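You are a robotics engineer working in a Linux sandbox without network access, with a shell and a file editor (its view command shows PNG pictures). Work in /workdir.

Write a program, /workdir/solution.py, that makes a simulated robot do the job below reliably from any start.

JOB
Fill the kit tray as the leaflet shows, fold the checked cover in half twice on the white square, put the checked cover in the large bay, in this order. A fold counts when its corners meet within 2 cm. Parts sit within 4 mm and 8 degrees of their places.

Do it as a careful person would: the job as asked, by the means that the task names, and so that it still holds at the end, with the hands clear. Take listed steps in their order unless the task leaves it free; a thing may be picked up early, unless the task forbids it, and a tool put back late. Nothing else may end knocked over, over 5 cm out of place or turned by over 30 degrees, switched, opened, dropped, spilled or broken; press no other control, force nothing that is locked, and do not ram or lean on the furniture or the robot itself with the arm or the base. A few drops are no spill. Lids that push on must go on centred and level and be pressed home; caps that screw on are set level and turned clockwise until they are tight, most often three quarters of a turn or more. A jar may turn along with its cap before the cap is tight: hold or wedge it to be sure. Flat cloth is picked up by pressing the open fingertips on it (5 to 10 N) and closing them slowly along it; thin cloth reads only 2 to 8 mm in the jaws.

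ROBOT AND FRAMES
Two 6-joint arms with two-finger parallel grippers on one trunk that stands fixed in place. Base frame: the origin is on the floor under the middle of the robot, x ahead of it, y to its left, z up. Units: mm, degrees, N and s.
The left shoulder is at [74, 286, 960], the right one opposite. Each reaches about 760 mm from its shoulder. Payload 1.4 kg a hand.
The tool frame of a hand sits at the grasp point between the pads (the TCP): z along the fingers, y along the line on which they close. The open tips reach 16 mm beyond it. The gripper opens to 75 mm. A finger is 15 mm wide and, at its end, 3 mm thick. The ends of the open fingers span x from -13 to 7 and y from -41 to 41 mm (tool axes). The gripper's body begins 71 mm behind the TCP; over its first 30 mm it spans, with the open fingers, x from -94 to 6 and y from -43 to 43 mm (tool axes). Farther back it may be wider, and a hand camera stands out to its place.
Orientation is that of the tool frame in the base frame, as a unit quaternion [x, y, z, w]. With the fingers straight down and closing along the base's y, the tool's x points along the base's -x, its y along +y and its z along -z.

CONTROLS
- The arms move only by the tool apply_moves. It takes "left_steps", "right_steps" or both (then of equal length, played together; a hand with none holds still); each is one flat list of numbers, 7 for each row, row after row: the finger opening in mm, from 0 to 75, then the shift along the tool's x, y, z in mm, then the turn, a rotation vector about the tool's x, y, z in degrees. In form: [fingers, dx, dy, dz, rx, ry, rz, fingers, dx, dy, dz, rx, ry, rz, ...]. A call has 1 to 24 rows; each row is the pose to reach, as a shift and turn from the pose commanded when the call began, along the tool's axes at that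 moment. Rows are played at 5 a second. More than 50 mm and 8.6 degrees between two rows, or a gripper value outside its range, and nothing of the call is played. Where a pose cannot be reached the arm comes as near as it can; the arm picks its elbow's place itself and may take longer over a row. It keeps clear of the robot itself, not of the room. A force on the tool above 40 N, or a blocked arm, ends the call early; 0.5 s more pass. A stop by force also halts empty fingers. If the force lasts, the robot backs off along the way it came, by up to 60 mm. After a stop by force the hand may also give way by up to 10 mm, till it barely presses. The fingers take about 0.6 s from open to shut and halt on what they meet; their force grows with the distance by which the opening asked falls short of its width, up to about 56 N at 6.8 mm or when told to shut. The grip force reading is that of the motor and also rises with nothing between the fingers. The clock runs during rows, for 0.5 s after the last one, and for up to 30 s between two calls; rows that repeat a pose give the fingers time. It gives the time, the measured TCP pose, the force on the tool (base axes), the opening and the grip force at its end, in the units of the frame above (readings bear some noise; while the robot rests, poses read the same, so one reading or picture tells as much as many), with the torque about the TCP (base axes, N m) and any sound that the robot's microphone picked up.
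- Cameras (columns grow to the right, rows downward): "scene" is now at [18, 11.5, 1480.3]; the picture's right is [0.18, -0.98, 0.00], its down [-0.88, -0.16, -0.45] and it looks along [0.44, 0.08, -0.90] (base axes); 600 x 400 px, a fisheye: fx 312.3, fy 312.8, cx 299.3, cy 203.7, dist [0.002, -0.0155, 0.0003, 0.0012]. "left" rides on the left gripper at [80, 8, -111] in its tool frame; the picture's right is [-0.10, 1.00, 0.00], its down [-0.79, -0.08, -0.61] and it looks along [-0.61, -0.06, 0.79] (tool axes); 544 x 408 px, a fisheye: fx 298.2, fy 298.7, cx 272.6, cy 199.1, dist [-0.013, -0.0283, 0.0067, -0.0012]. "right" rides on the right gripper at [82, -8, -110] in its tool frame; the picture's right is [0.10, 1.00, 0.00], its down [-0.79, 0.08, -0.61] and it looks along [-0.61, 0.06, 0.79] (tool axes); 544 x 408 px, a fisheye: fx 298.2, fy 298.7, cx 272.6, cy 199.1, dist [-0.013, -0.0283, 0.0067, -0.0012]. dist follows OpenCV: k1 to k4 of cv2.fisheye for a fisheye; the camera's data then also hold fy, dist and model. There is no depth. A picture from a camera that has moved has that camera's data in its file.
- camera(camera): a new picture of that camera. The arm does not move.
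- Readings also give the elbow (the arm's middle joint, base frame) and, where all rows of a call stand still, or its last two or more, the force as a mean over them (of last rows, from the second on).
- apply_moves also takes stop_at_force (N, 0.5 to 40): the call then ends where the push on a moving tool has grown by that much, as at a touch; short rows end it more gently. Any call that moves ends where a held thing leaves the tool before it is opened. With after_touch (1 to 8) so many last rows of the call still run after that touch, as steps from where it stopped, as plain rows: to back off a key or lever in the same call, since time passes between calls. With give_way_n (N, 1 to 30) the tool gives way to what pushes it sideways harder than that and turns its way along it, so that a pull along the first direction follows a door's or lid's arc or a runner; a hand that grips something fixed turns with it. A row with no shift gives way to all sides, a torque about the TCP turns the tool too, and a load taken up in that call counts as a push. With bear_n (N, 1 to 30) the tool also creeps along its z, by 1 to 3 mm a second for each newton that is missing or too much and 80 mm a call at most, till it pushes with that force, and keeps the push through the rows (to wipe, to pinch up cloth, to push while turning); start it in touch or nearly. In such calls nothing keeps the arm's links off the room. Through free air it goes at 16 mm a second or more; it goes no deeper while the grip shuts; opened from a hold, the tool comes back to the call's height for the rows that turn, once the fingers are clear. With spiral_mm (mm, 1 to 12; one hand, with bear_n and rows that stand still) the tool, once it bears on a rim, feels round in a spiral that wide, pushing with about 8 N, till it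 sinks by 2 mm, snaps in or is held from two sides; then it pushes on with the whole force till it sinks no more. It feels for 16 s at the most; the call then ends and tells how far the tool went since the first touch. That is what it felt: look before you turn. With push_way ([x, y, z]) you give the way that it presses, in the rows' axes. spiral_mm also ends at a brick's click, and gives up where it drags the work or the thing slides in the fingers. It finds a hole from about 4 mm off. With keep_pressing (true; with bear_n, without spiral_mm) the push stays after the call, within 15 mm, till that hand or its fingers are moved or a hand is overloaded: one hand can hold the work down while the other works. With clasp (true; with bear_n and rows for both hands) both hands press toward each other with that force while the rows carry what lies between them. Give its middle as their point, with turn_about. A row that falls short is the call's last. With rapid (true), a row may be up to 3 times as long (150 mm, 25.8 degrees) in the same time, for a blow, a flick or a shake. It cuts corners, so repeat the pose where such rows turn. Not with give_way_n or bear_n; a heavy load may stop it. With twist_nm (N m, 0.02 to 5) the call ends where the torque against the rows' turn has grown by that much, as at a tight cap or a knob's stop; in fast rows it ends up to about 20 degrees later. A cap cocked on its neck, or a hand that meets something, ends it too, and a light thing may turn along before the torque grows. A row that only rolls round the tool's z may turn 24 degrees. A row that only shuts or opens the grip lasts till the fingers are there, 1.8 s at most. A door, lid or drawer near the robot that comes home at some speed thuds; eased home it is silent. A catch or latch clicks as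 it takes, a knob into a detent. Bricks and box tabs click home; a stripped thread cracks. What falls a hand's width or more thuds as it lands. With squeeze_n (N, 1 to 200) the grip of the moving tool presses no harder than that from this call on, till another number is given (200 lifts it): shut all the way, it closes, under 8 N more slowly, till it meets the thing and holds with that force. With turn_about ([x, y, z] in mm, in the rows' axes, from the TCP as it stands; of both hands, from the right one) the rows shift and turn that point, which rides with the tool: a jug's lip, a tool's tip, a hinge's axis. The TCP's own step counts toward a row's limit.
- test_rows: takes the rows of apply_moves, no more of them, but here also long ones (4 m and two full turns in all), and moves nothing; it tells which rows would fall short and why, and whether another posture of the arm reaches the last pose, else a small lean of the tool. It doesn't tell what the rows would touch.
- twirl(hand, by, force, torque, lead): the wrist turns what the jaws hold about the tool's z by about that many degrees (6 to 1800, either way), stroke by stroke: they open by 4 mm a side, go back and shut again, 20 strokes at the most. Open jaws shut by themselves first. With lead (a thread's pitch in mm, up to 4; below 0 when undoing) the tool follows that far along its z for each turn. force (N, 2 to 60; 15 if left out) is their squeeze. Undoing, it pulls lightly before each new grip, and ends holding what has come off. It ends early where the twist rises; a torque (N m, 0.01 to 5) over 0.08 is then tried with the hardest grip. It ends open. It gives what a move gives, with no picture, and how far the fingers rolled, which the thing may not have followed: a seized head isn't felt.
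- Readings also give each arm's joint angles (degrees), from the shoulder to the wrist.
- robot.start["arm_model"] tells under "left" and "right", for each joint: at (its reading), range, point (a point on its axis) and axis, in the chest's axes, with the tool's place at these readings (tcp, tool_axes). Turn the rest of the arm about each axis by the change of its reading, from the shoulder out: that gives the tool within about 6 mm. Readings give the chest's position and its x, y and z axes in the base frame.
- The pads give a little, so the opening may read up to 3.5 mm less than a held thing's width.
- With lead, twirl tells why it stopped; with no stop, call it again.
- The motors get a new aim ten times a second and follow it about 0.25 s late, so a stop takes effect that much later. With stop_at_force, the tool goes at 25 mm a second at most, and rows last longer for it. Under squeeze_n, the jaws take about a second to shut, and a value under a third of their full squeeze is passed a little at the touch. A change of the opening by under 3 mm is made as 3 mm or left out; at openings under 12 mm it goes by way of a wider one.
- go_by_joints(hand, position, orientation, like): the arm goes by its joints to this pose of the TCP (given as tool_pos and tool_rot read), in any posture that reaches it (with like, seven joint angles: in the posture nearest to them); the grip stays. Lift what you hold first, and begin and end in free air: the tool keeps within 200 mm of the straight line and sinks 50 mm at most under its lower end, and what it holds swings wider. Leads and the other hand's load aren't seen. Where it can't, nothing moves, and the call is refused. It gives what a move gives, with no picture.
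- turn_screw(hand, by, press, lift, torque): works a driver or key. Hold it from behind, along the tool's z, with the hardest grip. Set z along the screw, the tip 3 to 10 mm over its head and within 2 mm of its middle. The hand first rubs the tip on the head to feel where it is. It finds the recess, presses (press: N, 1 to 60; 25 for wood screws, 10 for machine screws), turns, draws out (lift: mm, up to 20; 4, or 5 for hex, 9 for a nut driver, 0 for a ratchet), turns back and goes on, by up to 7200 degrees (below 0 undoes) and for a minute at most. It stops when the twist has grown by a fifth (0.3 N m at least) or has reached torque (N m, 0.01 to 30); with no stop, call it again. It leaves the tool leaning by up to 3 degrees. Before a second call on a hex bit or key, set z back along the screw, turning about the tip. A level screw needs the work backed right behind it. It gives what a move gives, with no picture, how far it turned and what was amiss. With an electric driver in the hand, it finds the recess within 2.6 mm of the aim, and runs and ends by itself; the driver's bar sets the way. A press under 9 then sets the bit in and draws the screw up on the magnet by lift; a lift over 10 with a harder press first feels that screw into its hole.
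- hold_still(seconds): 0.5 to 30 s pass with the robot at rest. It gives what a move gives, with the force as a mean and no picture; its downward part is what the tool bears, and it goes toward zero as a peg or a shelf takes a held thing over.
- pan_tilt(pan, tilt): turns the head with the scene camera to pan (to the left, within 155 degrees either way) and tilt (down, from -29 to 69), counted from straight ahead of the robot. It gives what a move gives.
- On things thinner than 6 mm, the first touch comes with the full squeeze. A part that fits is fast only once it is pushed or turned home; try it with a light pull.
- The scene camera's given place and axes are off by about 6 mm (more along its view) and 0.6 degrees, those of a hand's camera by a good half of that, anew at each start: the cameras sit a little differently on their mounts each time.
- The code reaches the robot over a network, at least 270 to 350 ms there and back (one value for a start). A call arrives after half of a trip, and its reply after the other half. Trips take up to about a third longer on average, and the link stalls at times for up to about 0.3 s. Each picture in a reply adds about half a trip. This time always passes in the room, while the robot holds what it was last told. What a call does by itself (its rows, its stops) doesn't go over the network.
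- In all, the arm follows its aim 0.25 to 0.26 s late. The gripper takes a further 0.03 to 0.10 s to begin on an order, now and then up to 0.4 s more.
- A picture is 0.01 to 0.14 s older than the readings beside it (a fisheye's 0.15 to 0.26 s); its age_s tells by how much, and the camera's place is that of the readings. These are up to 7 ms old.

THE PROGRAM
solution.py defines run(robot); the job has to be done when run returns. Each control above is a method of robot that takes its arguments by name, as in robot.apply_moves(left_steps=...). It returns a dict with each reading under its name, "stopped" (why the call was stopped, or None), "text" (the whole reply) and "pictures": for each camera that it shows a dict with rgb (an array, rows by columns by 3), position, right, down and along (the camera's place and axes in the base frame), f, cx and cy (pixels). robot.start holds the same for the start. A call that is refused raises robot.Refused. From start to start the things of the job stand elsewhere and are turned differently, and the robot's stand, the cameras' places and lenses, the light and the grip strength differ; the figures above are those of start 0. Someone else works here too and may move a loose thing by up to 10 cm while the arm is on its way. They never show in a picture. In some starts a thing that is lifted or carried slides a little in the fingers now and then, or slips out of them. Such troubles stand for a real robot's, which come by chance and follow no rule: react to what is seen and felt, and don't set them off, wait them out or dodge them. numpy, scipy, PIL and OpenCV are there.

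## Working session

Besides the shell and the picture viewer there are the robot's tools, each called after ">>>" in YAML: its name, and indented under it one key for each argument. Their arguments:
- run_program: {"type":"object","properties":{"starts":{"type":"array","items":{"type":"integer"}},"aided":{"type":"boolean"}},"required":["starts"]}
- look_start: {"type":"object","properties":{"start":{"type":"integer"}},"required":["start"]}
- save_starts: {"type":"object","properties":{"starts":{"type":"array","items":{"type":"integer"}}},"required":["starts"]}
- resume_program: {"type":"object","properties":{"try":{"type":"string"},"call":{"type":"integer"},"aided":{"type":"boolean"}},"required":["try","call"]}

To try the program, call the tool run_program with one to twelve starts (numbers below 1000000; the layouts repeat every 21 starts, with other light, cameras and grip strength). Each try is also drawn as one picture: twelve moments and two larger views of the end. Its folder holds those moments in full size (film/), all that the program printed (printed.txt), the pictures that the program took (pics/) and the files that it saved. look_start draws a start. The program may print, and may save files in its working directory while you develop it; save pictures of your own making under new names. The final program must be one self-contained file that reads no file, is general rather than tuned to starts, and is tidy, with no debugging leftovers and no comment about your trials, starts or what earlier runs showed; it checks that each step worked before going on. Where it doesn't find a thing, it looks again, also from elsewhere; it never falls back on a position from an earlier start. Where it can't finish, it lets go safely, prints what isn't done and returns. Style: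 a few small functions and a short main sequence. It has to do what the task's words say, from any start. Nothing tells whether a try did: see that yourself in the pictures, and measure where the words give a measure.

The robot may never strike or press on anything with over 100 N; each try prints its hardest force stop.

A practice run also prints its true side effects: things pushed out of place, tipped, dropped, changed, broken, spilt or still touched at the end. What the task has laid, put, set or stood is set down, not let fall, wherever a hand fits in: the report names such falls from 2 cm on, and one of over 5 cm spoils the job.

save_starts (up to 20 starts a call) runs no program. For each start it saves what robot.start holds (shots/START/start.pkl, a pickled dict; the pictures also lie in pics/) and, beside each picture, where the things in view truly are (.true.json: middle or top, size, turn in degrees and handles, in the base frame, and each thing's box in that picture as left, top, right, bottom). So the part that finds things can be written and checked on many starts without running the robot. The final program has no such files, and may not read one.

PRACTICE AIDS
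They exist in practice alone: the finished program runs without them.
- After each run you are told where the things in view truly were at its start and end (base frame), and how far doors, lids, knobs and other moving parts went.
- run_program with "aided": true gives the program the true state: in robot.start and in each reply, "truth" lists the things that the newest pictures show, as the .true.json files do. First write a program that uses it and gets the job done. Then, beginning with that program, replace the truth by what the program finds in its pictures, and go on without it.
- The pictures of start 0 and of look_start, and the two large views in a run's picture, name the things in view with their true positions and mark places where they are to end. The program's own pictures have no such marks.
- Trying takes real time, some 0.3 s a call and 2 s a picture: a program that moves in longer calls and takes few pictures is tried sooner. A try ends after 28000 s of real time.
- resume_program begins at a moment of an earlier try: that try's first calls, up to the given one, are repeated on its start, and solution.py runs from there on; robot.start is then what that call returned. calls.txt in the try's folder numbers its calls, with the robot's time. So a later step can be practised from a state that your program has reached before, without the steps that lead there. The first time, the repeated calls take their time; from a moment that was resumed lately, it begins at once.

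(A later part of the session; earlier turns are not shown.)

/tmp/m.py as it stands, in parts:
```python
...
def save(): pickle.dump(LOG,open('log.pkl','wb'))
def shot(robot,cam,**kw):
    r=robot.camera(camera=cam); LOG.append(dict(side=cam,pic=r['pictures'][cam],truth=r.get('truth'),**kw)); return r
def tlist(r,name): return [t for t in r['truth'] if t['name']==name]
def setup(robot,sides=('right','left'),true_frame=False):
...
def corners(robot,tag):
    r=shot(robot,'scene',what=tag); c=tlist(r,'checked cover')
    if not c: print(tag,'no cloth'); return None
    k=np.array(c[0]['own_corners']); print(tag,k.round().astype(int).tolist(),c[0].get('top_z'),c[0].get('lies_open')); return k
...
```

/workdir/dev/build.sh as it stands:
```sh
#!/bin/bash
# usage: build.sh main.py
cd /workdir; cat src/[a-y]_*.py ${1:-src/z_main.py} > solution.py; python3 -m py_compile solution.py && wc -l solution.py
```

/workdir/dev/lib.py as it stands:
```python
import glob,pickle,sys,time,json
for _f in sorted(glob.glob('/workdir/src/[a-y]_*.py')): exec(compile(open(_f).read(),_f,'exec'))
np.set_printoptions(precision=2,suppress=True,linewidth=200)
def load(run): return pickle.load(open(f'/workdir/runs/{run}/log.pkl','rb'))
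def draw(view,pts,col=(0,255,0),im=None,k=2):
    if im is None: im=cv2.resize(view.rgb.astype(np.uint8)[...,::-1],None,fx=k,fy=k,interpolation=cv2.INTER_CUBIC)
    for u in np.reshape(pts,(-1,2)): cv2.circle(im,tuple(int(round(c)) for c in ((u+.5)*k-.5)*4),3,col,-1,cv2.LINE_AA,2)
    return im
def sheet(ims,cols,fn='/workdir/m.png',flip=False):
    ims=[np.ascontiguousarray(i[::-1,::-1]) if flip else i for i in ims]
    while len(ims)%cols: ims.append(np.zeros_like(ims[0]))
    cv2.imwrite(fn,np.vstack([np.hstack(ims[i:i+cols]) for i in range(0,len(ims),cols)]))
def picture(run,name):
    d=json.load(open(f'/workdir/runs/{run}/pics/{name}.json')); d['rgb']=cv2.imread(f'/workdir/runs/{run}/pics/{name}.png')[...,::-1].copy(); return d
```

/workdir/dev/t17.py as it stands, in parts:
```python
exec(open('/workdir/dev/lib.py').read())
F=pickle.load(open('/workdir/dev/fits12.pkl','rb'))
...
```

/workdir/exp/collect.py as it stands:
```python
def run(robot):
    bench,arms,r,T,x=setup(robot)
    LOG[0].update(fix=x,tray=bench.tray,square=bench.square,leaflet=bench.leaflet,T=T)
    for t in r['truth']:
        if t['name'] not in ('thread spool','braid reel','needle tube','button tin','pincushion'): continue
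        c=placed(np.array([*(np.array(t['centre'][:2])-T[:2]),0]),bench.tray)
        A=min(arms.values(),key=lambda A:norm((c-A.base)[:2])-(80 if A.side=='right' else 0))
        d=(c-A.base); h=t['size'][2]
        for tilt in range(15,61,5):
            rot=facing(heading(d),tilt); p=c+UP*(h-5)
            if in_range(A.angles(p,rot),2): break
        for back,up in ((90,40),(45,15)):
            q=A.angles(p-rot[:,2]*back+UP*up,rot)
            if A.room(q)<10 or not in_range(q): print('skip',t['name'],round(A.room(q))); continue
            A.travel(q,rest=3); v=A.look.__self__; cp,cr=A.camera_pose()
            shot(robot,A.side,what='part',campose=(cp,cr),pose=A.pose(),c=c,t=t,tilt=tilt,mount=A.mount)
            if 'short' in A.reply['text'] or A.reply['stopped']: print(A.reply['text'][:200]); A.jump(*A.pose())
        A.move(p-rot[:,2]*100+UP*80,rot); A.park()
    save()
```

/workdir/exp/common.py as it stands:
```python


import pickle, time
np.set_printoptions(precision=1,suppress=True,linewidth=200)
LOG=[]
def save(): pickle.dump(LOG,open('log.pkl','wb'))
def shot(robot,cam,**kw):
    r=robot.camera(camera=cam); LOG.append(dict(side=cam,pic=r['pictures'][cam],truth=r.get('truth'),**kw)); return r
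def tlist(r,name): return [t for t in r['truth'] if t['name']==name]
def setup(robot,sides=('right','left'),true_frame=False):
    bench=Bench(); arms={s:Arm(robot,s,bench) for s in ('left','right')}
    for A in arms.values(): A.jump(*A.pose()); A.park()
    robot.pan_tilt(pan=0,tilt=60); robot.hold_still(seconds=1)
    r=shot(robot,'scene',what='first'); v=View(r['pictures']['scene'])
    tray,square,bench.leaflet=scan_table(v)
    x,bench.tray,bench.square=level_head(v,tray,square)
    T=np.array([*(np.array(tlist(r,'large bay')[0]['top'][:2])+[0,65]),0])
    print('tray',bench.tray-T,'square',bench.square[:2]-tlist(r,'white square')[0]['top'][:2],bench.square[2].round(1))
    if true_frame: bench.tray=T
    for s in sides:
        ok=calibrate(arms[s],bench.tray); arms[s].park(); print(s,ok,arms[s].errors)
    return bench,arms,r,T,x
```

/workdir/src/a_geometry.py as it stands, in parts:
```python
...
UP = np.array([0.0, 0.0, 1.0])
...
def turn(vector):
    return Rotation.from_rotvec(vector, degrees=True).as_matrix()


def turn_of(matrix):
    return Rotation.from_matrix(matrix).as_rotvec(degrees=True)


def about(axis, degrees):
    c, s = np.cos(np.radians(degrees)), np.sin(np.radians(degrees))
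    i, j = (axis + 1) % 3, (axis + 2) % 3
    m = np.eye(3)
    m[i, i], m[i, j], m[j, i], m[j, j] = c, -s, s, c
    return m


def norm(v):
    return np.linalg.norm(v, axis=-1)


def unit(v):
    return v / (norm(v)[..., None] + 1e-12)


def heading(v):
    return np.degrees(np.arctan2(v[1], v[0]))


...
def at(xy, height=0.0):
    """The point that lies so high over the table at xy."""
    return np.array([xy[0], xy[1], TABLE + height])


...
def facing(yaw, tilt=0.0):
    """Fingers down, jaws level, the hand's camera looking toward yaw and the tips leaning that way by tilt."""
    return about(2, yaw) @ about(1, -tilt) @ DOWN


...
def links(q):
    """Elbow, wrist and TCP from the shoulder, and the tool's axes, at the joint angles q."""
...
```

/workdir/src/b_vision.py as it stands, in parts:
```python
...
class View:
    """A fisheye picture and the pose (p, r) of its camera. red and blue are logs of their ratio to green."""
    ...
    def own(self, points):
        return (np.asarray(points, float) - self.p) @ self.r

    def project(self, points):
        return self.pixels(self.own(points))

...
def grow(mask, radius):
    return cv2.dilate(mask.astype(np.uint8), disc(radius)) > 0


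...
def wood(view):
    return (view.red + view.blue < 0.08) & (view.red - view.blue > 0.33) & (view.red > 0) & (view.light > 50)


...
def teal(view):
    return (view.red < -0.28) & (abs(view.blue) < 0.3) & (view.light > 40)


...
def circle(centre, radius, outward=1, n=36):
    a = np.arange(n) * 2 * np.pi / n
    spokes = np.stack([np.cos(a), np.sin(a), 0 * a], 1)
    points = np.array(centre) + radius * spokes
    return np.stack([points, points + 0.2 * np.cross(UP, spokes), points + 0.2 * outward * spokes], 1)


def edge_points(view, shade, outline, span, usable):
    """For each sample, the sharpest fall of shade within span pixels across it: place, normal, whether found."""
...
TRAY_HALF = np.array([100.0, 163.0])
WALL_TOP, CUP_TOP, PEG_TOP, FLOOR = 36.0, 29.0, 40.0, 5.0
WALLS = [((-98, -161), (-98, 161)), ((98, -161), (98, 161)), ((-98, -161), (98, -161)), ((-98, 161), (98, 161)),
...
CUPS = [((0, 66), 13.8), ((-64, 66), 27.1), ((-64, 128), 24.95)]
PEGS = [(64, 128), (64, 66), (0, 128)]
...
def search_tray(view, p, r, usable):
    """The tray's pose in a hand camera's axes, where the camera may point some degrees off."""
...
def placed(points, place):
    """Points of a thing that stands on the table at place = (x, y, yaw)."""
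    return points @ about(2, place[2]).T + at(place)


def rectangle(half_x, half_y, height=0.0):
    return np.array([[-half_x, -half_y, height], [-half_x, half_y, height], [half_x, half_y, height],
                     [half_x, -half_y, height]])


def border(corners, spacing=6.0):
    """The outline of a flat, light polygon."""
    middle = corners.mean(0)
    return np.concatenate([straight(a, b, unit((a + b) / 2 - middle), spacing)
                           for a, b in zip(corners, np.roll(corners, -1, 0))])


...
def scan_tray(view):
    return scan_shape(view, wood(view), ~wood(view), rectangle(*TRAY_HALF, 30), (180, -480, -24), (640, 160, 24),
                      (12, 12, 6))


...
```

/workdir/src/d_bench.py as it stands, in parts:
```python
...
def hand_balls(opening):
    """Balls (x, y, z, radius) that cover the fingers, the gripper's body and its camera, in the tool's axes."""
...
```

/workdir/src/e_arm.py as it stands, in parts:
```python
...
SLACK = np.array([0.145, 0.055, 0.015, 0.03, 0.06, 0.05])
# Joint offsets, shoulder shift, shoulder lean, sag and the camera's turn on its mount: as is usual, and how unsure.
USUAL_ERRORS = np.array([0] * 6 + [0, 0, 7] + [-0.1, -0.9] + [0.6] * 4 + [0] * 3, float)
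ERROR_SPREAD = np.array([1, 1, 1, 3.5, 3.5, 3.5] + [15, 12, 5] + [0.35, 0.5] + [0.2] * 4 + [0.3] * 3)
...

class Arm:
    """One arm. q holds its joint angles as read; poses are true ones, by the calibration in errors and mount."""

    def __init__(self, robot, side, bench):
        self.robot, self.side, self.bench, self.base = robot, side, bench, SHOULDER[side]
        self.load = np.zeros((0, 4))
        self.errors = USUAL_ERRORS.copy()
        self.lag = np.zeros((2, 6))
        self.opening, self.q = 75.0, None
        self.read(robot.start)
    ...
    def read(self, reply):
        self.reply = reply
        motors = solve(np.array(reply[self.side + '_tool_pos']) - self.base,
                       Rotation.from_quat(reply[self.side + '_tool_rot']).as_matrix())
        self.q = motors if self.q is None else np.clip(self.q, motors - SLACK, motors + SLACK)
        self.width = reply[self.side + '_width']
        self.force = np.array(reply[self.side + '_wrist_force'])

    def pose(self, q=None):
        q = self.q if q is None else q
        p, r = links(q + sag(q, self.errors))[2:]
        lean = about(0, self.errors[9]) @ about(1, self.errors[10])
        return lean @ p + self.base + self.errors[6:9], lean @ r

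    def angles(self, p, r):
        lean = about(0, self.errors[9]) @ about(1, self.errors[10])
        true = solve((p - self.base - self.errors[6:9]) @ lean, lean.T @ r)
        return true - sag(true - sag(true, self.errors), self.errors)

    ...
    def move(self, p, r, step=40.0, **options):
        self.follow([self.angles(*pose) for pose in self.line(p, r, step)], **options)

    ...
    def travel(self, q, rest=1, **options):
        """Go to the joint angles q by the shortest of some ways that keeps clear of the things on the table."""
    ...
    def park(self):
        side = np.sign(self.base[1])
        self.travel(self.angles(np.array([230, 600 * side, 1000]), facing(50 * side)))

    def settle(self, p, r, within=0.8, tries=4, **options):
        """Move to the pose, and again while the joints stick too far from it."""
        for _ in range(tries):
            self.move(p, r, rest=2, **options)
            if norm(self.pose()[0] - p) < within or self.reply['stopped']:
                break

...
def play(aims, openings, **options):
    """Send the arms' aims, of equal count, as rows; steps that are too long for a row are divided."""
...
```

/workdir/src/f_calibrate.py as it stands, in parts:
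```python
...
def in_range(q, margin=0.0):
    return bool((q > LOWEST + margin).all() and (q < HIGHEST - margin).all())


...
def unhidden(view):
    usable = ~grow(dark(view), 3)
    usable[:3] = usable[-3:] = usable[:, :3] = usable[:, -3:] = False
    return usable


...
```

View /workdir/m.png

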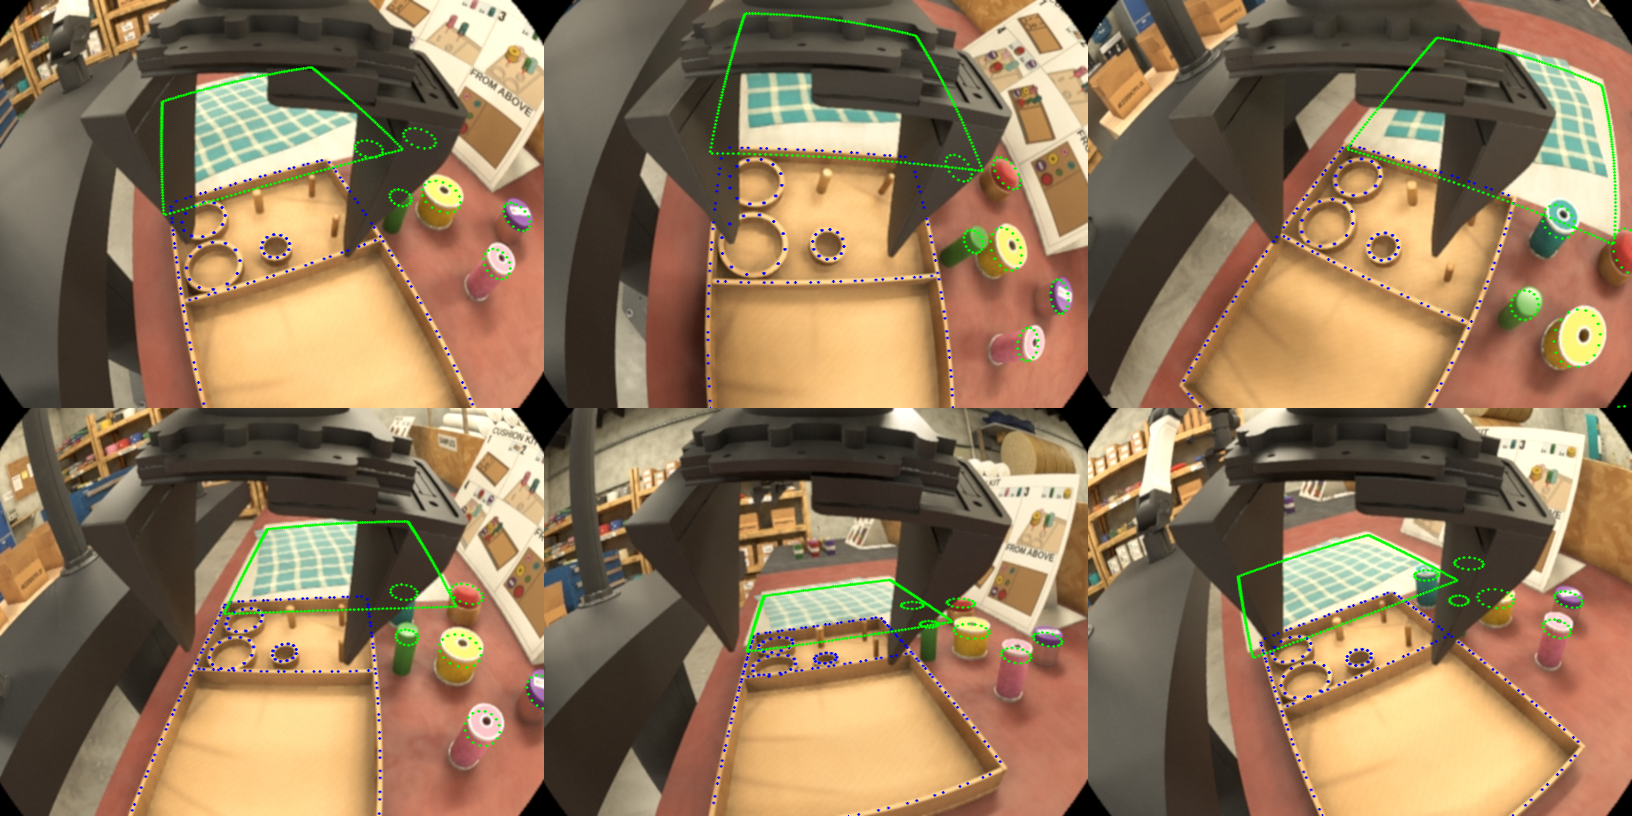

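```bash
cd /workdir; cat > dev/t20.py <<'E'
import sys,re; sys.path.insert(0,'dev')
from lib import *
for run in ('014_start16','014_start5','014_start2','014_start0'):
  L=load(run); T=L[0]['T']; tray=L[0]['tray']; V=[]
  for f in sorted(glob.glob(f'runs/{run}/pics/0[1-6]*_[rl]*.png'))[:18]:
    v=View(picture(run,f.split('/')[-1][:-4]))
    p,r,share,n=search_tray(v,v.own(at(tray)),v.r.T@about(2,tray[2]),unhidden(v))
    if n<300: continue
    v.r=about(2,tray[2])@r.T; v.p=at(tray)-v.r@p; V.append(v)
  # table height by the square's edges
  E=border(rectangle(180,180),8); x=np.array([0,0,0,10.]); sq=L[0]['square']
  sh=[(v.soft[...,2]/150,(unhidden(v)&~grow(teal(v),4)&~grow(wood(v),3)).astype(np.float32)) for v in V]
  model=lambda x: placed(E,sq+x[:3])+UP*x[3]
  for span in (6,4,3,2,2):
    obs=[edge_points(v,s,v.own(model(x)),span,u) for v,(s,u) in zip(V,sh)]
    def res(x): return np.concatenate([(((v.project(model(x)[:,0])-o[0])*o[1]).sum(1))[o[2]] for v,o in zip(V,obs)])
    f=least_squares(res,x,loss='cauchy',f_scale=span/5); x=f.x
  print(run,len(V),'square',x,np.median(abs(f.fun)),len(f.fun))
  for t in L[0]['truth']:
    if t['name'] not in('thread spool','braid reel'): continue
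    c=placed(np.array([*(np.array(t['centre'][:2])-T[:2]),0]),tray); R,h=t['size'][0]/2,t['size'][2]; y=np.array([0,0,10.,0])
    model=lambda y: circle(c+UP*h+y[:3],R+y[3])
    for span in (5,3,2,2):
        obs=[edge_points(v,v.soft[...,2]/150,v.own(model(y)),span,unhidden(v).astype(np.float32)) for v in V]
        def res(y): return np.concatenate([(((v.project(model(y)[:,0])-o[0])*o[1]).sum(1))[o[2]] for v,o in zip(V,obs)])
        f=least_squares(res,y,loss='cauchy',f_scale=span/5); y=f.x
    print('   ',t['name'],y,np.median(abs(f.fun)).round(2),len(f.fun))
E
python3 dev/t20.py
```

```text
014_start16 18 square [ 5.83  0.56 10.9   0.94] 0.4331578133403975 56
    thread spool [ 0.42  0.61 10.34  0.43] 0.29 430
    thread spool [-0.39  0.16  9.92  0.53] 0.27 457
    braid reel [0.03 0.16 9.94 0.67] 0.29 488
014_start5 18 square [-4.43  2.53  0.2  11.1 ] 0.24263261948097026 835
    thread spool [ 0.75 -0.52  9.49  1.04] 0.43 269
    thread spool [ 0.09 -0.2   9.83  0.51] 0.33 382
    braid reel [ 1.15 -0.57  8.68  1.76] 0.32 279
014_start2 18 square [ 6.2  10.66 -4.39 11.54] 0.4214048578161894 45
    thread spool [-0.34 -0.34 10.14  0.7 ] 0.36 450
    thread spool [-0.53 -0.12  9.76  0.73] 0.35 513
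    braid reel [-0.24  0.38  8.51  0.83] 0.41 339
014_start0 18 square [-3.67  2.42  0.11 11.84] 0.26897674907823466 337
    thread spool [ 0.37 -0.34 10.16  0.68] 0.33 437
    thread spool [ 0.63 -0.35  9.37  1.18] 0.39 428
    braid reel [ 0.61 -1.03  8.32  1.79] 0.41 173
```

```bash
cd /workdir; sed -i 's/WALL_TOP, CUP_TOP, PEG_TOP, FLOOR = 36.0, 29.0, 40.0, 5.0/WALL_TOP, CUP_TOP, PEG_TOP, FLOOR = 26.0, 19.0, 36.0, 5.0/; s/rectangle(\*TRAY_HALF, 30)/rectangle(*TRAY_HALF, 20)/' src/b_vision.py
sed -i 's/\[0\] \* 6 + \[0, 0, 7\]/[0] * 9/' src/e_arm.py
python3 - <<'E'
import sys,re; sys.path.insert(0,'dev')
from lib import *
run='014_start16'
L=load(run); T=L[0]['T']; tray=L[0]['tray']; ims=[]
for f in sorted(glob.glob(f'runs/{run}/pics/0[1-6]*_[rl]*.png'))[:18]:
    v=View(picture(run,f.split('/')[-1][:-4]))
    p,r,share,n=search_tray(v,v.own(at(tray)),v.r.T@about(2,tray[2]),unhidden(v))
    v.r=about(2,tray[2])@r.T; v.p=at(tray)-v.r@p
    c=placed(np.array([0,97,15]),tray); d=norm(c-v.p); el=np.degrees(np.arcsin((v.p-c)[2]/d))
    k=4; im=None
    for pg in PEGS:
        im=draw(v,v.project(placed(np.array([[*pg,z] for z in (5,26,31,36)]),tray)),(255,0,0),im=im,k=k)
    for cc,R in CUPS: draw(v,v.project(placed(circle([*cc,5],R+2)[:,0],tray)),(0,255,0),im=im,k=k)
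    u=(v.project(c)*k).astype(int); im=cv2.copyMakeBorder(im,400,400,400,400,0)[u[1]+120:u[1]+680,u[0]+20:u[0]+780]
    ims.append((d+el*2,im))
ims.sort(key=lambda a:a[0])
sheet([i for _,i in ims[:4]],2,flip=True)
E
```

```text
(no output)
```

View /workdir/m.png

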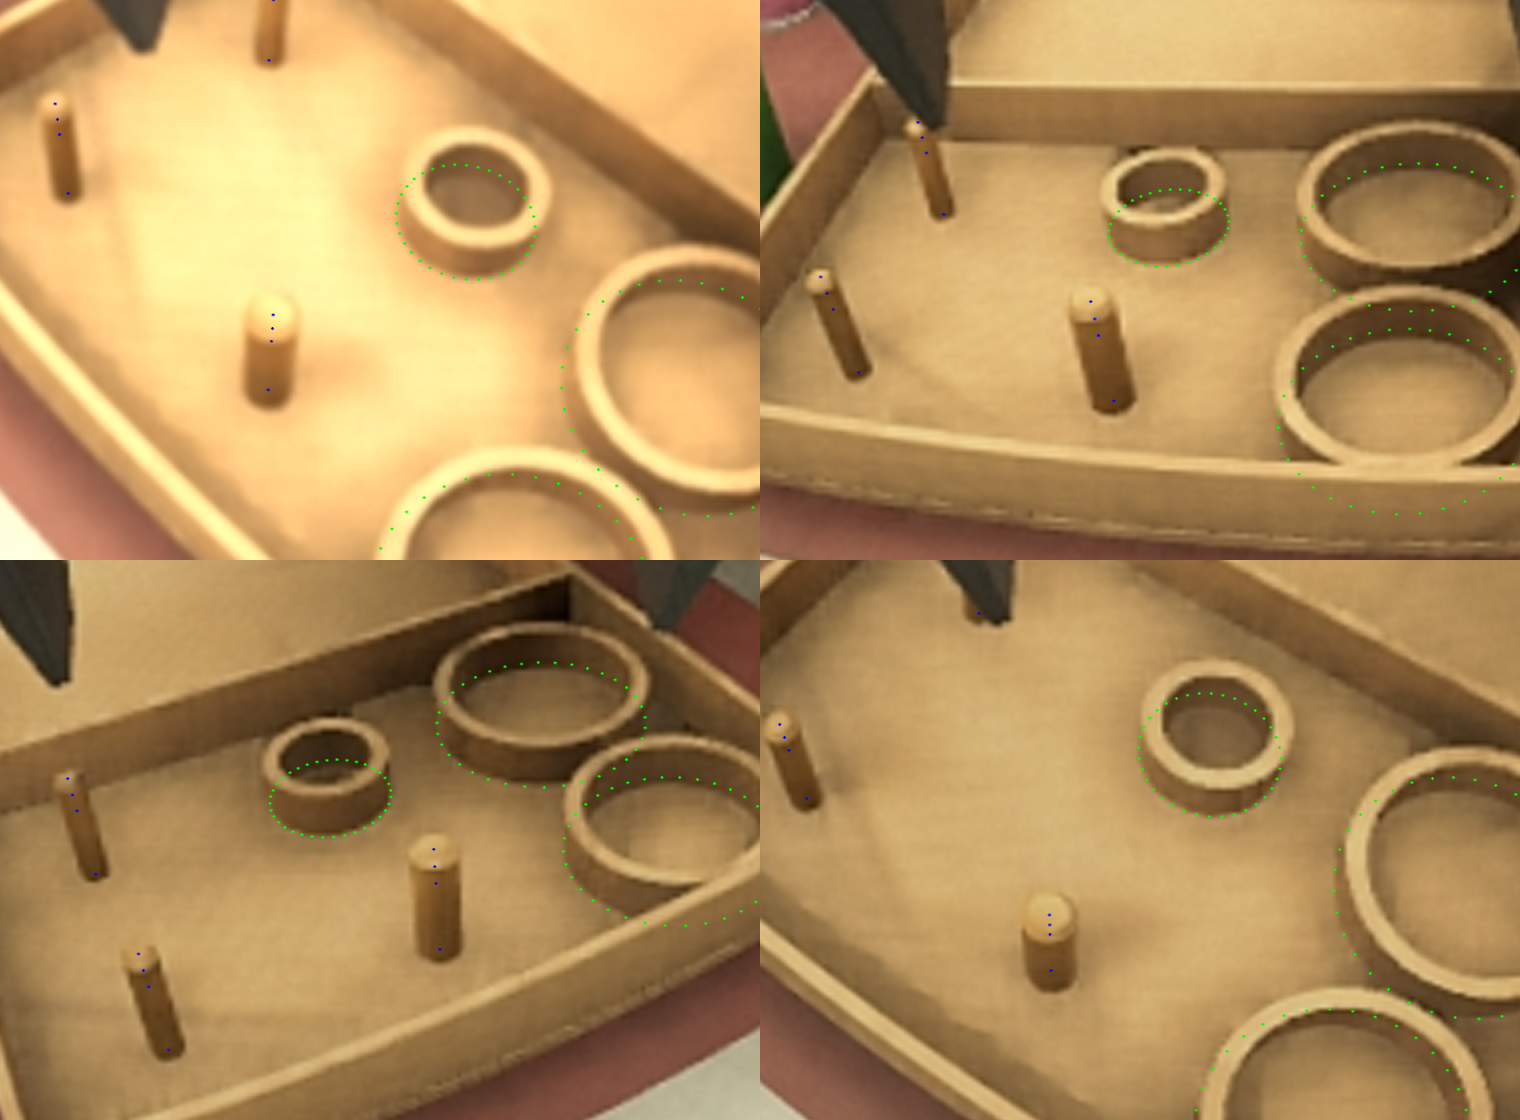

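```bash
cd /workdir; python3 - <<'E'
import sys,re; sys.path.insert(0,'dev')
from lib import *
from plot import *
def jac(q):
    p,r=links(q)[2:]
    J=np.zeros((6,6))
    for i in range(6):
        d=np.zeros(6); d[i]=.01; p2,r2=links(q+d)[2:]
        J[:3,i]=(p2-p)/np.radians(.01)/1000; J[3:,i]=turn_of(r2@r.T)/.01
    return J
X=[];Y=[]
for run in ('016_start1','016_start4'):
  for l in load(run):
    if 'aim' in l: X.append(l['aim']-l['q']); Y.append(-jac(l['q']).T@np.array([*l['F'],*l['M']]))
X=np.array(X);Y=np.array(Y)
for i in range(6):
    k,c=np.polyfit(X[:,i],Y[:,i],1); print(i,'Nm/deg',round(k,3),'Nm/rad',round(np.degrees(k),1),'c',round(c,2),'rms',np.std(Y[:,i]-k*X[:,i]).round(2), 'range',np.ptp(X[:,i]).round(1))
E
```

```text
0 Nm/deg 0.388 Nm/rad 22.2 c 0.09 rms 0.28 range 1.3
1 Nm/deg 1.126 Nm/rad 64.5 c 0.41 rms 1.07 range 6.7
2 Nm/deg 1.015 Nm/rad 58.1 c 0.5 rms 0.75 range 3.6
3 Nm/deg 0.196 Nm/rad 11.2 c 0.12 rms 0.38 range 10.1
4 Nm/deg 0.129 Nm/rad 7.4 c -0.01 rms 0.13 range 6.5
5 Nm/deg 0.073 Nm/rad 4.2 c 0.01 rms 0.04 range 2.0
```

```bash
cd /workdir; python3 - <<'E'
s=open('/workdir/src/e_arm.py').read()
s=s.replace('''class Arm:
''','''def strain(q, force):
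    """How far beyond q the soft joints have to be aimed for the fingertips to push with this force."""
    tips = np.array([p + 15 * r[:, 2] for _, _, p, r in map(links, [q, *(q + np.degrees(0.001) * np.eye(6))])])
    return (tips[1:] - tips[0]) @ force / STIFFNESS


class Arm:
''')
s=s.replace('''# Joint offsets''','''STIFFNESS = np.array([1.25, 1.25, 1.25, 0.18, 0.18, 0.18])  # N m per degree
# Joint offsets''')
open('/workdir/src/e_arm.py','w').write(s)
E
cat > exp/clothlib.py <<'E'
def corners(robot,tag,quiet=False):
    r=shot(robot,'scene',what=tag); c=tlist(r,'checked cover')
    if not c: print(tag,'no cloth'); return None
    k=np.array(c[0]['own_corners'])
    if not quiet: print(tag,(k-[0,0,740]).round().astype(int).tolist(),c[0].get('top_z')-740,c[0].get('lies_open'))
    return k
def low(r,w): 
    b=hand_balls(float(w)); return -(b[b[:,2]>15,:3]@r.T)[:,2].min()
def together(paths,openings={},rest=1,**o):
    aims={A:A.aims([A.angles(*x) for x in P]) for A,P in paths.items()}
    R=play({A:a+a[-1:]*rest for A,a in aims.items()},openings,**o)
    if 'short' in R['text'] or R['stopped']: print('!!',R['stopped'],[l for l in R['text'].split('\n') if 'short' in l])
def tip_pose(xy,r,h=0):
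    "tool pose whose lowest fingertip edge stands h over xy"
    tip=r@np.array([np.clip(-r[2,0]*40,-7,7),0,15.5]); return at(xy,h+low(r,0))-tip*[1,1,0],r
def pinch(spots,w=40,force=7,n=10):
    P={A:tip_pose(xy,r) for A,(xy,r) in spots.items()}
    for A,(p,r) in P.items():
        A.travel(A.angles(p+UP*60,r),opening=w); A.move(p+UP*12,r,step=15); A.settle(p+UP*6,r,1.5,2)
    aims={}
    for A,(p,r) in P.items():
        path=[A.angles(p+UP*h,r) for h in (3,1,0)]; a=A.aims(path); s=strain(path[-1],-UP*force)
        aims[A]=a+[a[-1]+s*k for k in (.5,1,1)]
    play(aims,{})
    for A in P: print(A.side,'press',A.pose()[0]-P[A][0],A.force,end=' ')
    R=play({A:a[-1:]*(n+2) for A,a in aims.items()},{A:list(np.linspace(w,0,n+1)[1:]) for A in P})
    if 'short' in R['text']: print('SHORT')
    for A in P: print(' shut',A.width,A.pose()[0]-P[A][0],A.force,end=' ')
    print()
    return {A:A.pose() for A in P}
def blend(r0,r1,t): return r0@turn(turn_of(r0.T@r1)*t)
def best_rot(A,xy,yaw,offs=(0,)):
    for tilt in (0,10,20,25,30,35,40):
        for o in offs:
            r=facing(yaw+o,tilt); q=A.angles(*tip_pose(xy,r))
            if in_range(q,6): return r
    print('unreachable',A.side,xy,yaw); return r
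E
cat > exp/cloth2.py <<'E'
def lay(hands,ends,u,length=150,tag='',robot=None):
    "hands hold the fold line; it ends at ends, with the cloth trailing toward -u"
    prof=[(-185,length+8),(-170,length-2),(-150,length-16),(-120,length-40),(-90,length-68),(-60,length-96),(-35,32),(-15,15),(-5,7),(0,5)]
    start={A:A.pose() for A in hands}
    over={A:tip_pose(ends[A][0]+u[:2]*-195,ends[A][1],length+18) for A in hands}
    together({A:[(start[A][0]+UP*h,start[A][1]) for h in np.linspace(0,length+18,12)[1:]] for A in hands},rest=3)
    corners(robot,tag+'hang'); [shot(robot,A.side,what=tag+'hang') for A in hands]
    start={A:A.pose() for A in hands}
    together({A:[(start[A][0]+(over[A][0]-start[A][0])*t,blend(start[A][1],over[A][1],t)) for t in np.linspace(0,1,9)[1:]] for A in hands},rest=5)
    d,h=np.array(prof).T; D=np.arange(-185,1,9.25)
    together({A:[tip_pose(ends[A][0]+u[:2]*x,ends[A][1],np.interp(x,d,h)) for x in D] for A in hands},rest=2)
    corners(robot,tag+'laid'); [shot(robot,A.side,what=tag+'laid') for A in hands]
    together({A:[tip_pose(ends[A][0]+u[:2]*x,ends[A][1],h) for x,h in [(0,5),(0,5),(0,6),(0,10),(0,25),(0,50),(0,90)]] for A in hands},{A:[6,12,20,24] for A in hands})
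    corners(robot,tag+'left'); [shot(robot,A.side,what=tag+'left') for A in hands]
def run(robot):
    bench,arms,r,T,x=setup(robot,true_frame=True); L,R=arms['left'],arms['right']
    sq=np.array(tlist(r,'white square')[0]['top'])
    k=corners(robot,'start')
    ml,mr=(k[0]+k[3])/2,(k[1]+k[2])/2; v=unit(ml-mr); yaw=heading(v)
    pl,pr=(ml-v*12)[:2],(mr+v*12)[:2]
    spots={L:(pl,best_rot(L,pl,yaw)),R:(pr,best_rot(R,pr,yaw))}
    pinch(spots); [shot(robot,A.side,what='pinch') for A in (L,R)]
    gap=norm(pl-pr); X=max(sq[0]-160,270)
    ends={L:(np.array([X,sq[1]+gap/2]),facing(90)),R:(np.array([X,sq[1]-gap/2]),facing(90,25))}
    lay((L,R),ends,np.array([-1.,0,0]),robot=robot,tag='1')
    R.park(); L.park(); k=corners(robot,'folded'); print('miss',norm(k[0]-k[3]),norm(k[1]-k[2]))
    a,b=(k[0]+k[3])/2,(k[1]+k[2])/2; v=unit(a-b); u=np.cross(v,UP); c=((a+b)/2-u*72)[:2]
    pinch({L:(c,best_rot(L,c,heading(u)))}); shot(robot,'left',what='pinch2')
    e=np.array([max(c[0],360),sq[1]-100])
    lay((L,),{L:(e,facing(0,10))},np.array([0,-1.,0]),robot=robot,tag='2')
    L.park(); k=corners(robot,'folded2'); print('miss',norm(k[:,None]-k).max())
    save()
E
cat exp/common.py exp/clothlib.py exp/cloth2.py > /tmp/m.py; dev/build.sh /tmp/m.py
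cat > dev/show.py <<'E'
import sys; sys.path.insert(0,'/workdir/dev')
from lib import *
run=sys.argv[1]; want=sys.argv[2].split(',') if len(sys.argv)>2 else None; cols=int(sys.argv[3]) if len(sys.argv)>3 else 4
ims=[]
for rn in run.split(','):
  for l in load(rn):
    if 'pic' not in l: continue
    name=l['side'][0]+':'+str(l.get('what'))
    if want and not any(name==w or (w.endswith('*') and name.startswith(w[:-1])) for w in want): continue
    rgb=l['pic']['rgb']
    if l['side']=='scene':
        v=View(l['pic']); c=[t for t in l['truth'] if t['name']=='checked cover'] if l.get('truth') else []
        u=v.project(np.array(c[0]['centre'] if c else [400,200,740.])).astype(int)
        im=cv2.copyMakeBorder(rgb,200,200,200,200,0)[u[1]+140:u[1]+260,u[0]+120:u[0]+280,::-1]
    else: im=rgb[::-1,::-1,::-1][48:,32:512]
    im=cv2.resize(np.ascontiguousarray(im),(400,300),interpolation=cv2.INTER_CUBIC); cv2.putText(im,name,(3,14),0,.5,(0,255,255),1); ims.append(im)
sheet(ims,cols)
E
```

```text
790 solution.py
```

>>> run_program:
  starts: [1,6]
  aided: true

```text
start 1: the program ran to its end; ended at 235 s after 103 calls; force stops 0; side effects: none; picture: runs/017_start1/film.png
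truly, at the start (base frame, mm): thread spool middle [525.0, -154.0, 768.0], turned -146.0 degrees; thread spool middle [674.0, -300.0, 768.0], turned -95.0 degrees; braid reel middle [589.0, -328.0, 760.0], turned -99.0 degrees; needle tube middle [514.0, -433.0, 769.0], turned -73.0 degrees; button tin middle [587.0, -66.0, 760.0], turned 68.0 degrees; pincushion middle [568.0, -243.0, 763.0], turned 92.0 degrees; checked cover middle [466.0, 197.0, 741.0], its own corners [[303.0, 347.0, 741.0], [316.0, 45.0, 742.0], [620.0, 53.0, 741.0], [606.0, 355.0, 741.0]], 100% lying open; white square top [435.0, 190.0, 740.0], turned -90.0 degrees; large bay top [375.0, -240.0, 745.0], turned -90.0 degrees; kit tray middle [375.0, -175.0, 758.0], turned -90.0 degrees
truly, at the end (base frame, mm): thread spool middle [525.0, -154.0, 768.0], turned -146.0 degrees; thread spool middle [674.0, -300.0, 768.0], turned -95.0 degrees; braid reel middle [589.0, -328.0, 760.0], turned -99.0 degrees; needle tube middle [514.0, -433.0, 769.0], turned -73.0 degrees; button tin middle [587.0, -66.0, 760.0], turned 68.0 degrees; pincushion middle [568.0, -243.0, 763.0], turned 92.0 degrees; checked cover middle [399.0, 123.0, 752.0], its own corners [[315.0, 233.0, 741.0], [394.0, 61.0, 741.0], [392.0, 24.0, 741.0], [567.0, 163.0, 741.0]], 50% lying open; white square top [435.0, 190.0, 740.0], turned -90.0 degrees; large bay top [375.0, -240.0, 745.0], turned -90.0 degrees; leaflet middle [767.0, 108.0, 873.0], turned -91.0 degrees; kit tray middle [375.0, -175.0, 758.0], turned -90.0 degrees
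tray [8.5 7.4 0.2] square [6.8 4.2] -0.2
right True [ 0.7 -0.5  0.3  3.2 -1.6 -1.8 18.  -1.4 -0.3  0.2 -0.2  0.6  0.6  0.6  0.6 -0.1 -0.3  0.1]
left True [  1.   -0.1  -1.   -2.5  -2.5   1.2 -15.    2.4   2.   -0.    0.1   0.6   0.6   0.6   0.6   0.1  -0.1  -0.1]
start [[303, 347, 1], [316, 45, 2], [620, 53, 1], [606, 355, 1]] 2.0 1.0
left press [ 49.1 -13.9   0.4] [-0.6  0.4 12.3] right press [-0.4 -0.6 -1.8] [ 0.5  1.  12.1]  shut 0.0 [ 45.4 -14.6  -0.9] [-2.6 -0.7 13.1]  shut 2.2 [-2.9 -1.1 -3.4] [-1.9 -1.4 10.2] 
1hang [[325, 239, 1], [453, 35, 32], [434, 26, 35], [613, 219, 1]] 177.0 0.52
!! None ['left hand out of reach, approached as far as the arm can: row 1 (row 1: joint 4 at its end (1 is at the shoulder); short by 27.0 mm and 2.0 degrees)']
1laid [[315, 233, 1], [393, 62, 1], [392, 24, 1], [567, 164, 1]] 37.0 0.5
1left [[315, 233, 1], [394, 61, 1], [392, 24, 1], [567, 164, 1]] 39.0 0.5
folded [[315, 233, 1], [394, 61, 1], [392, 24, 1], [567, 164, 1]] 39.0 0.5
miss 261.27571643763605 37.05401462729781
left press [154.7 -66.7   7.7] [ 3.2 -1.1 -0.3]  shut 0.0 [156.1 -67.4  11.8] [ 1.1 -0.4 -0.4] 
!! None ["left hand out of reach, approached as far as the arm can: row 1 (row 1: the arm can't take that pose from this posture; short by 44.0 mm and 2.0 degrees)"]
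2hang [[315, 233, 1], [394, 61, 1], [392, 24, 1], [567, 163, 1]] 39.0 0.5
!! None ["left hand out of reach, approached as far as the arm can: row 3 (row 3: the arm can't take that pose from this posture; short by 37.0 mm and 1.0 degrees)"]
!! None ["left hand out of reach, approached as far as the arm can: row 1 (row 1: the arm can't take that pose from this posture; short by 8.0 mm and 1.0 degrees)"]
2laid [[315, 233, 1], [394, 61, 1], [392, 24, 1], [567, 163, 1]] 39.0 0.5
!! None ["left hand out of reach, approached as far as the arm can: row 5 (row 5: the arm can't take that pose from this posture; short by 16.0 mm and 0.0 degrees)"]
2left [[315, 233, 1], [394, 61, 1], [392, 24, 1], [567, 163, 1]] 39.0 0.5
folded2 [[315, 233, 1], [394, 61, 1], [392, 24, 1], [567, 163, 1]] 39.0 0.5
miss 261.5415836917717

start 6: the program ran to its end; ended at 238 s after 102 calls; force stops 3, the hardest at 55 N; side effects: none; picture: runs/017_start6/film.png
truly, at the start (base frame, mm): thread spool middle [559.0, -211.0, 768.0], turned 42.0 degrees; thread spool middle [596.0, -299.0, 768.0], turned 110.0 degrees; braid reel middle [437.0, -420.0, 760.0], turned 155.0 degrees; needle tube middle [599.0, -129.0, 769.0], turned -178.0 degrees; button tin middle [521.0, -84.0, 760.0], turned 73.0 degrees; pincushion middle [697.0, -375.0, 763.0], turned 1.0 degrees; checked cover middle [417.0, 197.0, 741.0], its own corners [[264.0, 358.0, 741.0], [257.0, 56.0, 742.0], [560.0, 42.0, 741.0], [568.0, 345.0, 741.0]], 100% lying open; white square top [435.0, 190.0, 740.0], turned -90.0 degrees; large bay top [375.0, -240.0, 745.0], turned -90.0 degrees; kit tray middle [375.0, -175.0, 758.0], turned -90.0 degrees
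truly, at the end (base frame, mm): thread spool middle [559.0, -211.0, 768.0], turned 42.0 degrees; thread spool middle [596.0, -299.0, 768.0], turned 110.0 degrees; braid reel middle [437.0, -420.0, 760.0], turned 155.0 degrees; needle tube middle [599.0, -129.0, 769.0], turned -178.0 degrees; button tin middle [521.0, -84.0, 760.0], turned 73.0 degrees; pincushion middle [697.0, -375.0, 763.0], turned 1.0 degrees; checked cover middle [414.0, 200.0, 741.0], its own corners [[280.0, 363.0, 741.0], [257.0, 61.0, 742.0], [560.0, 52.0, 741.0], [543.0, 354.0, 741.0]], 97% lying open; white square top [435.0, 190.0, 740.0], turned -90.0 degrees; large bay top [366.0, -238.0, 745.0], turned -91.0 degrees; fabric roll middle [530.0, 955.0, 775.0], turned -90.0 degrees
tray [ 4.5 -1.6  0.1] square [ 2.  -3.5] 0.0
right True [ -0.8  -0.    0.1  -3.2   2.8   3.8 -10.    0.3   3.5  -0.6  -0.8   0.7   0.6   0.5   0.6   0.1   0.1   0. ]
left True [-0.1  0.1 -0.6  1.3  0.4 -0.1  3.9 -1.1 -2.3 -0.2 -0.8  0.6  0.6  0.5  0.6  0.1 -0.5 -0. ]
start [[264, 358, 1], [257, 56, 2], [560, 42, 1], [568, 345, 1]] 2.0 1.0
left press [0.8 1.8 1.1] [-1.7 -0.2 10.3] right press [ 106.3 -326.    43.9] [ 0.1 -0.5  0.3]  shut 1.9 [2. 2. 1.] [-2.2 -1.  10.3]  shut 0.0 [ 106.6 -324.7   43.1] [0.7 0.  1.6] 
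!! stopped in row 3 (right hand): the force on the tool passed its limit at 40 N (the readings are from after the stop); the commanded pose is now the measured one []
1hang [[286, 367, 1], [257, 66, 2], [560, 51, 1], [547, 354, 1]] 15.0 0.98
!! stopped in row 4 (left hand): the force on the tool passed its limit at 55 N (the readings are from after the stop); the commanded pose is now the measured one []
!! stopped in row 12 (left hand): the force on the tool passed its limit at 48 N (the readings are from after the stop); the commanded pose is now the measured one []
1laid [[282, 364, 1], [257, 61, 2], [560, 53, 1], [541, 355, 1]] 19.0 0.97
1left [[280, 363, 1], [257, 61, 2], [560, 52, 1], [543, 354, 1]] 17.0 0.97
folded [[280, 363, 1], [257, 61, 2], [560, 52, 1], [543, 354, 1]] 17.0 0.97
miss 263.1539473388153 303.1352833307268
left press [113.1  14.4  19.6] [-0.2  1.   0.3]  shut 0.0 [114.1  14.   19.1] [-0.3  0.1  0.2] 
2hang [[280, 363, 1], [257, 61, 2], [560, 52, 1], [543, 354, 1]] 17.0 0.97
2laid [[280, 363, 1], [257, 61, 2], [560, 52, 1], [543, 354, 1]] 17.0 0.97
2left [[280, 363, 1], [257, 61, 2], [560, 52, 1], [543, 354, 1]] 17.0 0.97
folded2 [[280, 363, 1], [257, 61, 2], [560, 52, 1], [543, 354, 1]] 17.0 0.97
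miss 418.47461093834596
```

```bash
cd /workdir; python3 dev/show.py 017_start1 'l:*,r:1*,s:folded*,s:2hang' 4
```

```text
(no output)
```

View /workdir/m.png

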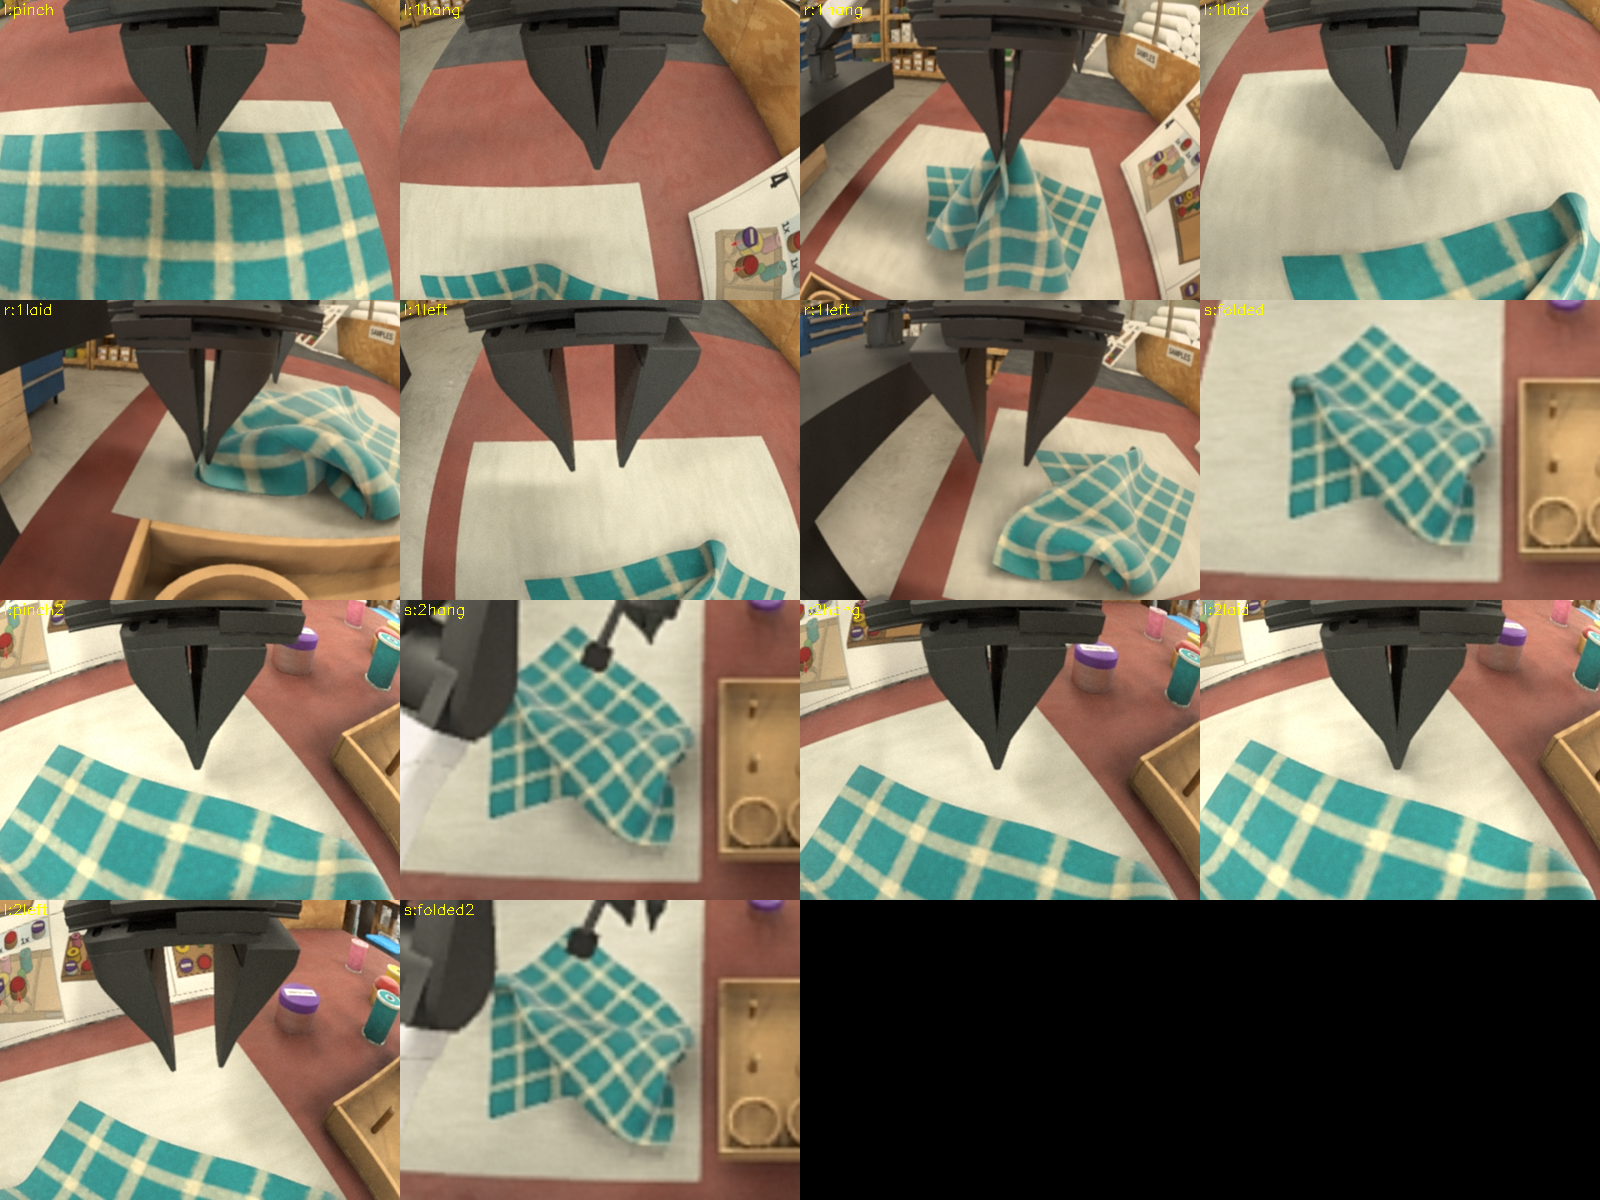

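```bash
cd /workdir; sed -n 1,3p runs/017_start1/calls.txt | cut -c1-300; grep -n -i "short\|reach" runs/017_start1/calls.txt runs/017_start6/calls.txt | cut -c1-330 | head -12; sed -n 46,56p runs/017_start1/calls.txt | cut -c1-200
```

```text
1 1.0 s go_by_joints
2 6.7 s apply_moves
3 7.8 s apply_moves
46 115.5 s apply_moves
47 115.8 s camera
48 122.0 s apply_moves
49 122.4 s camera
50 129.9 s apply_moves
51 131.4 s apply_moves
52 131.8 s camera
53 137.5 s apply_moves
54 139.5 s apply_moves
55 141.2 s apply_moves
56 142.9 s apply_moves
```

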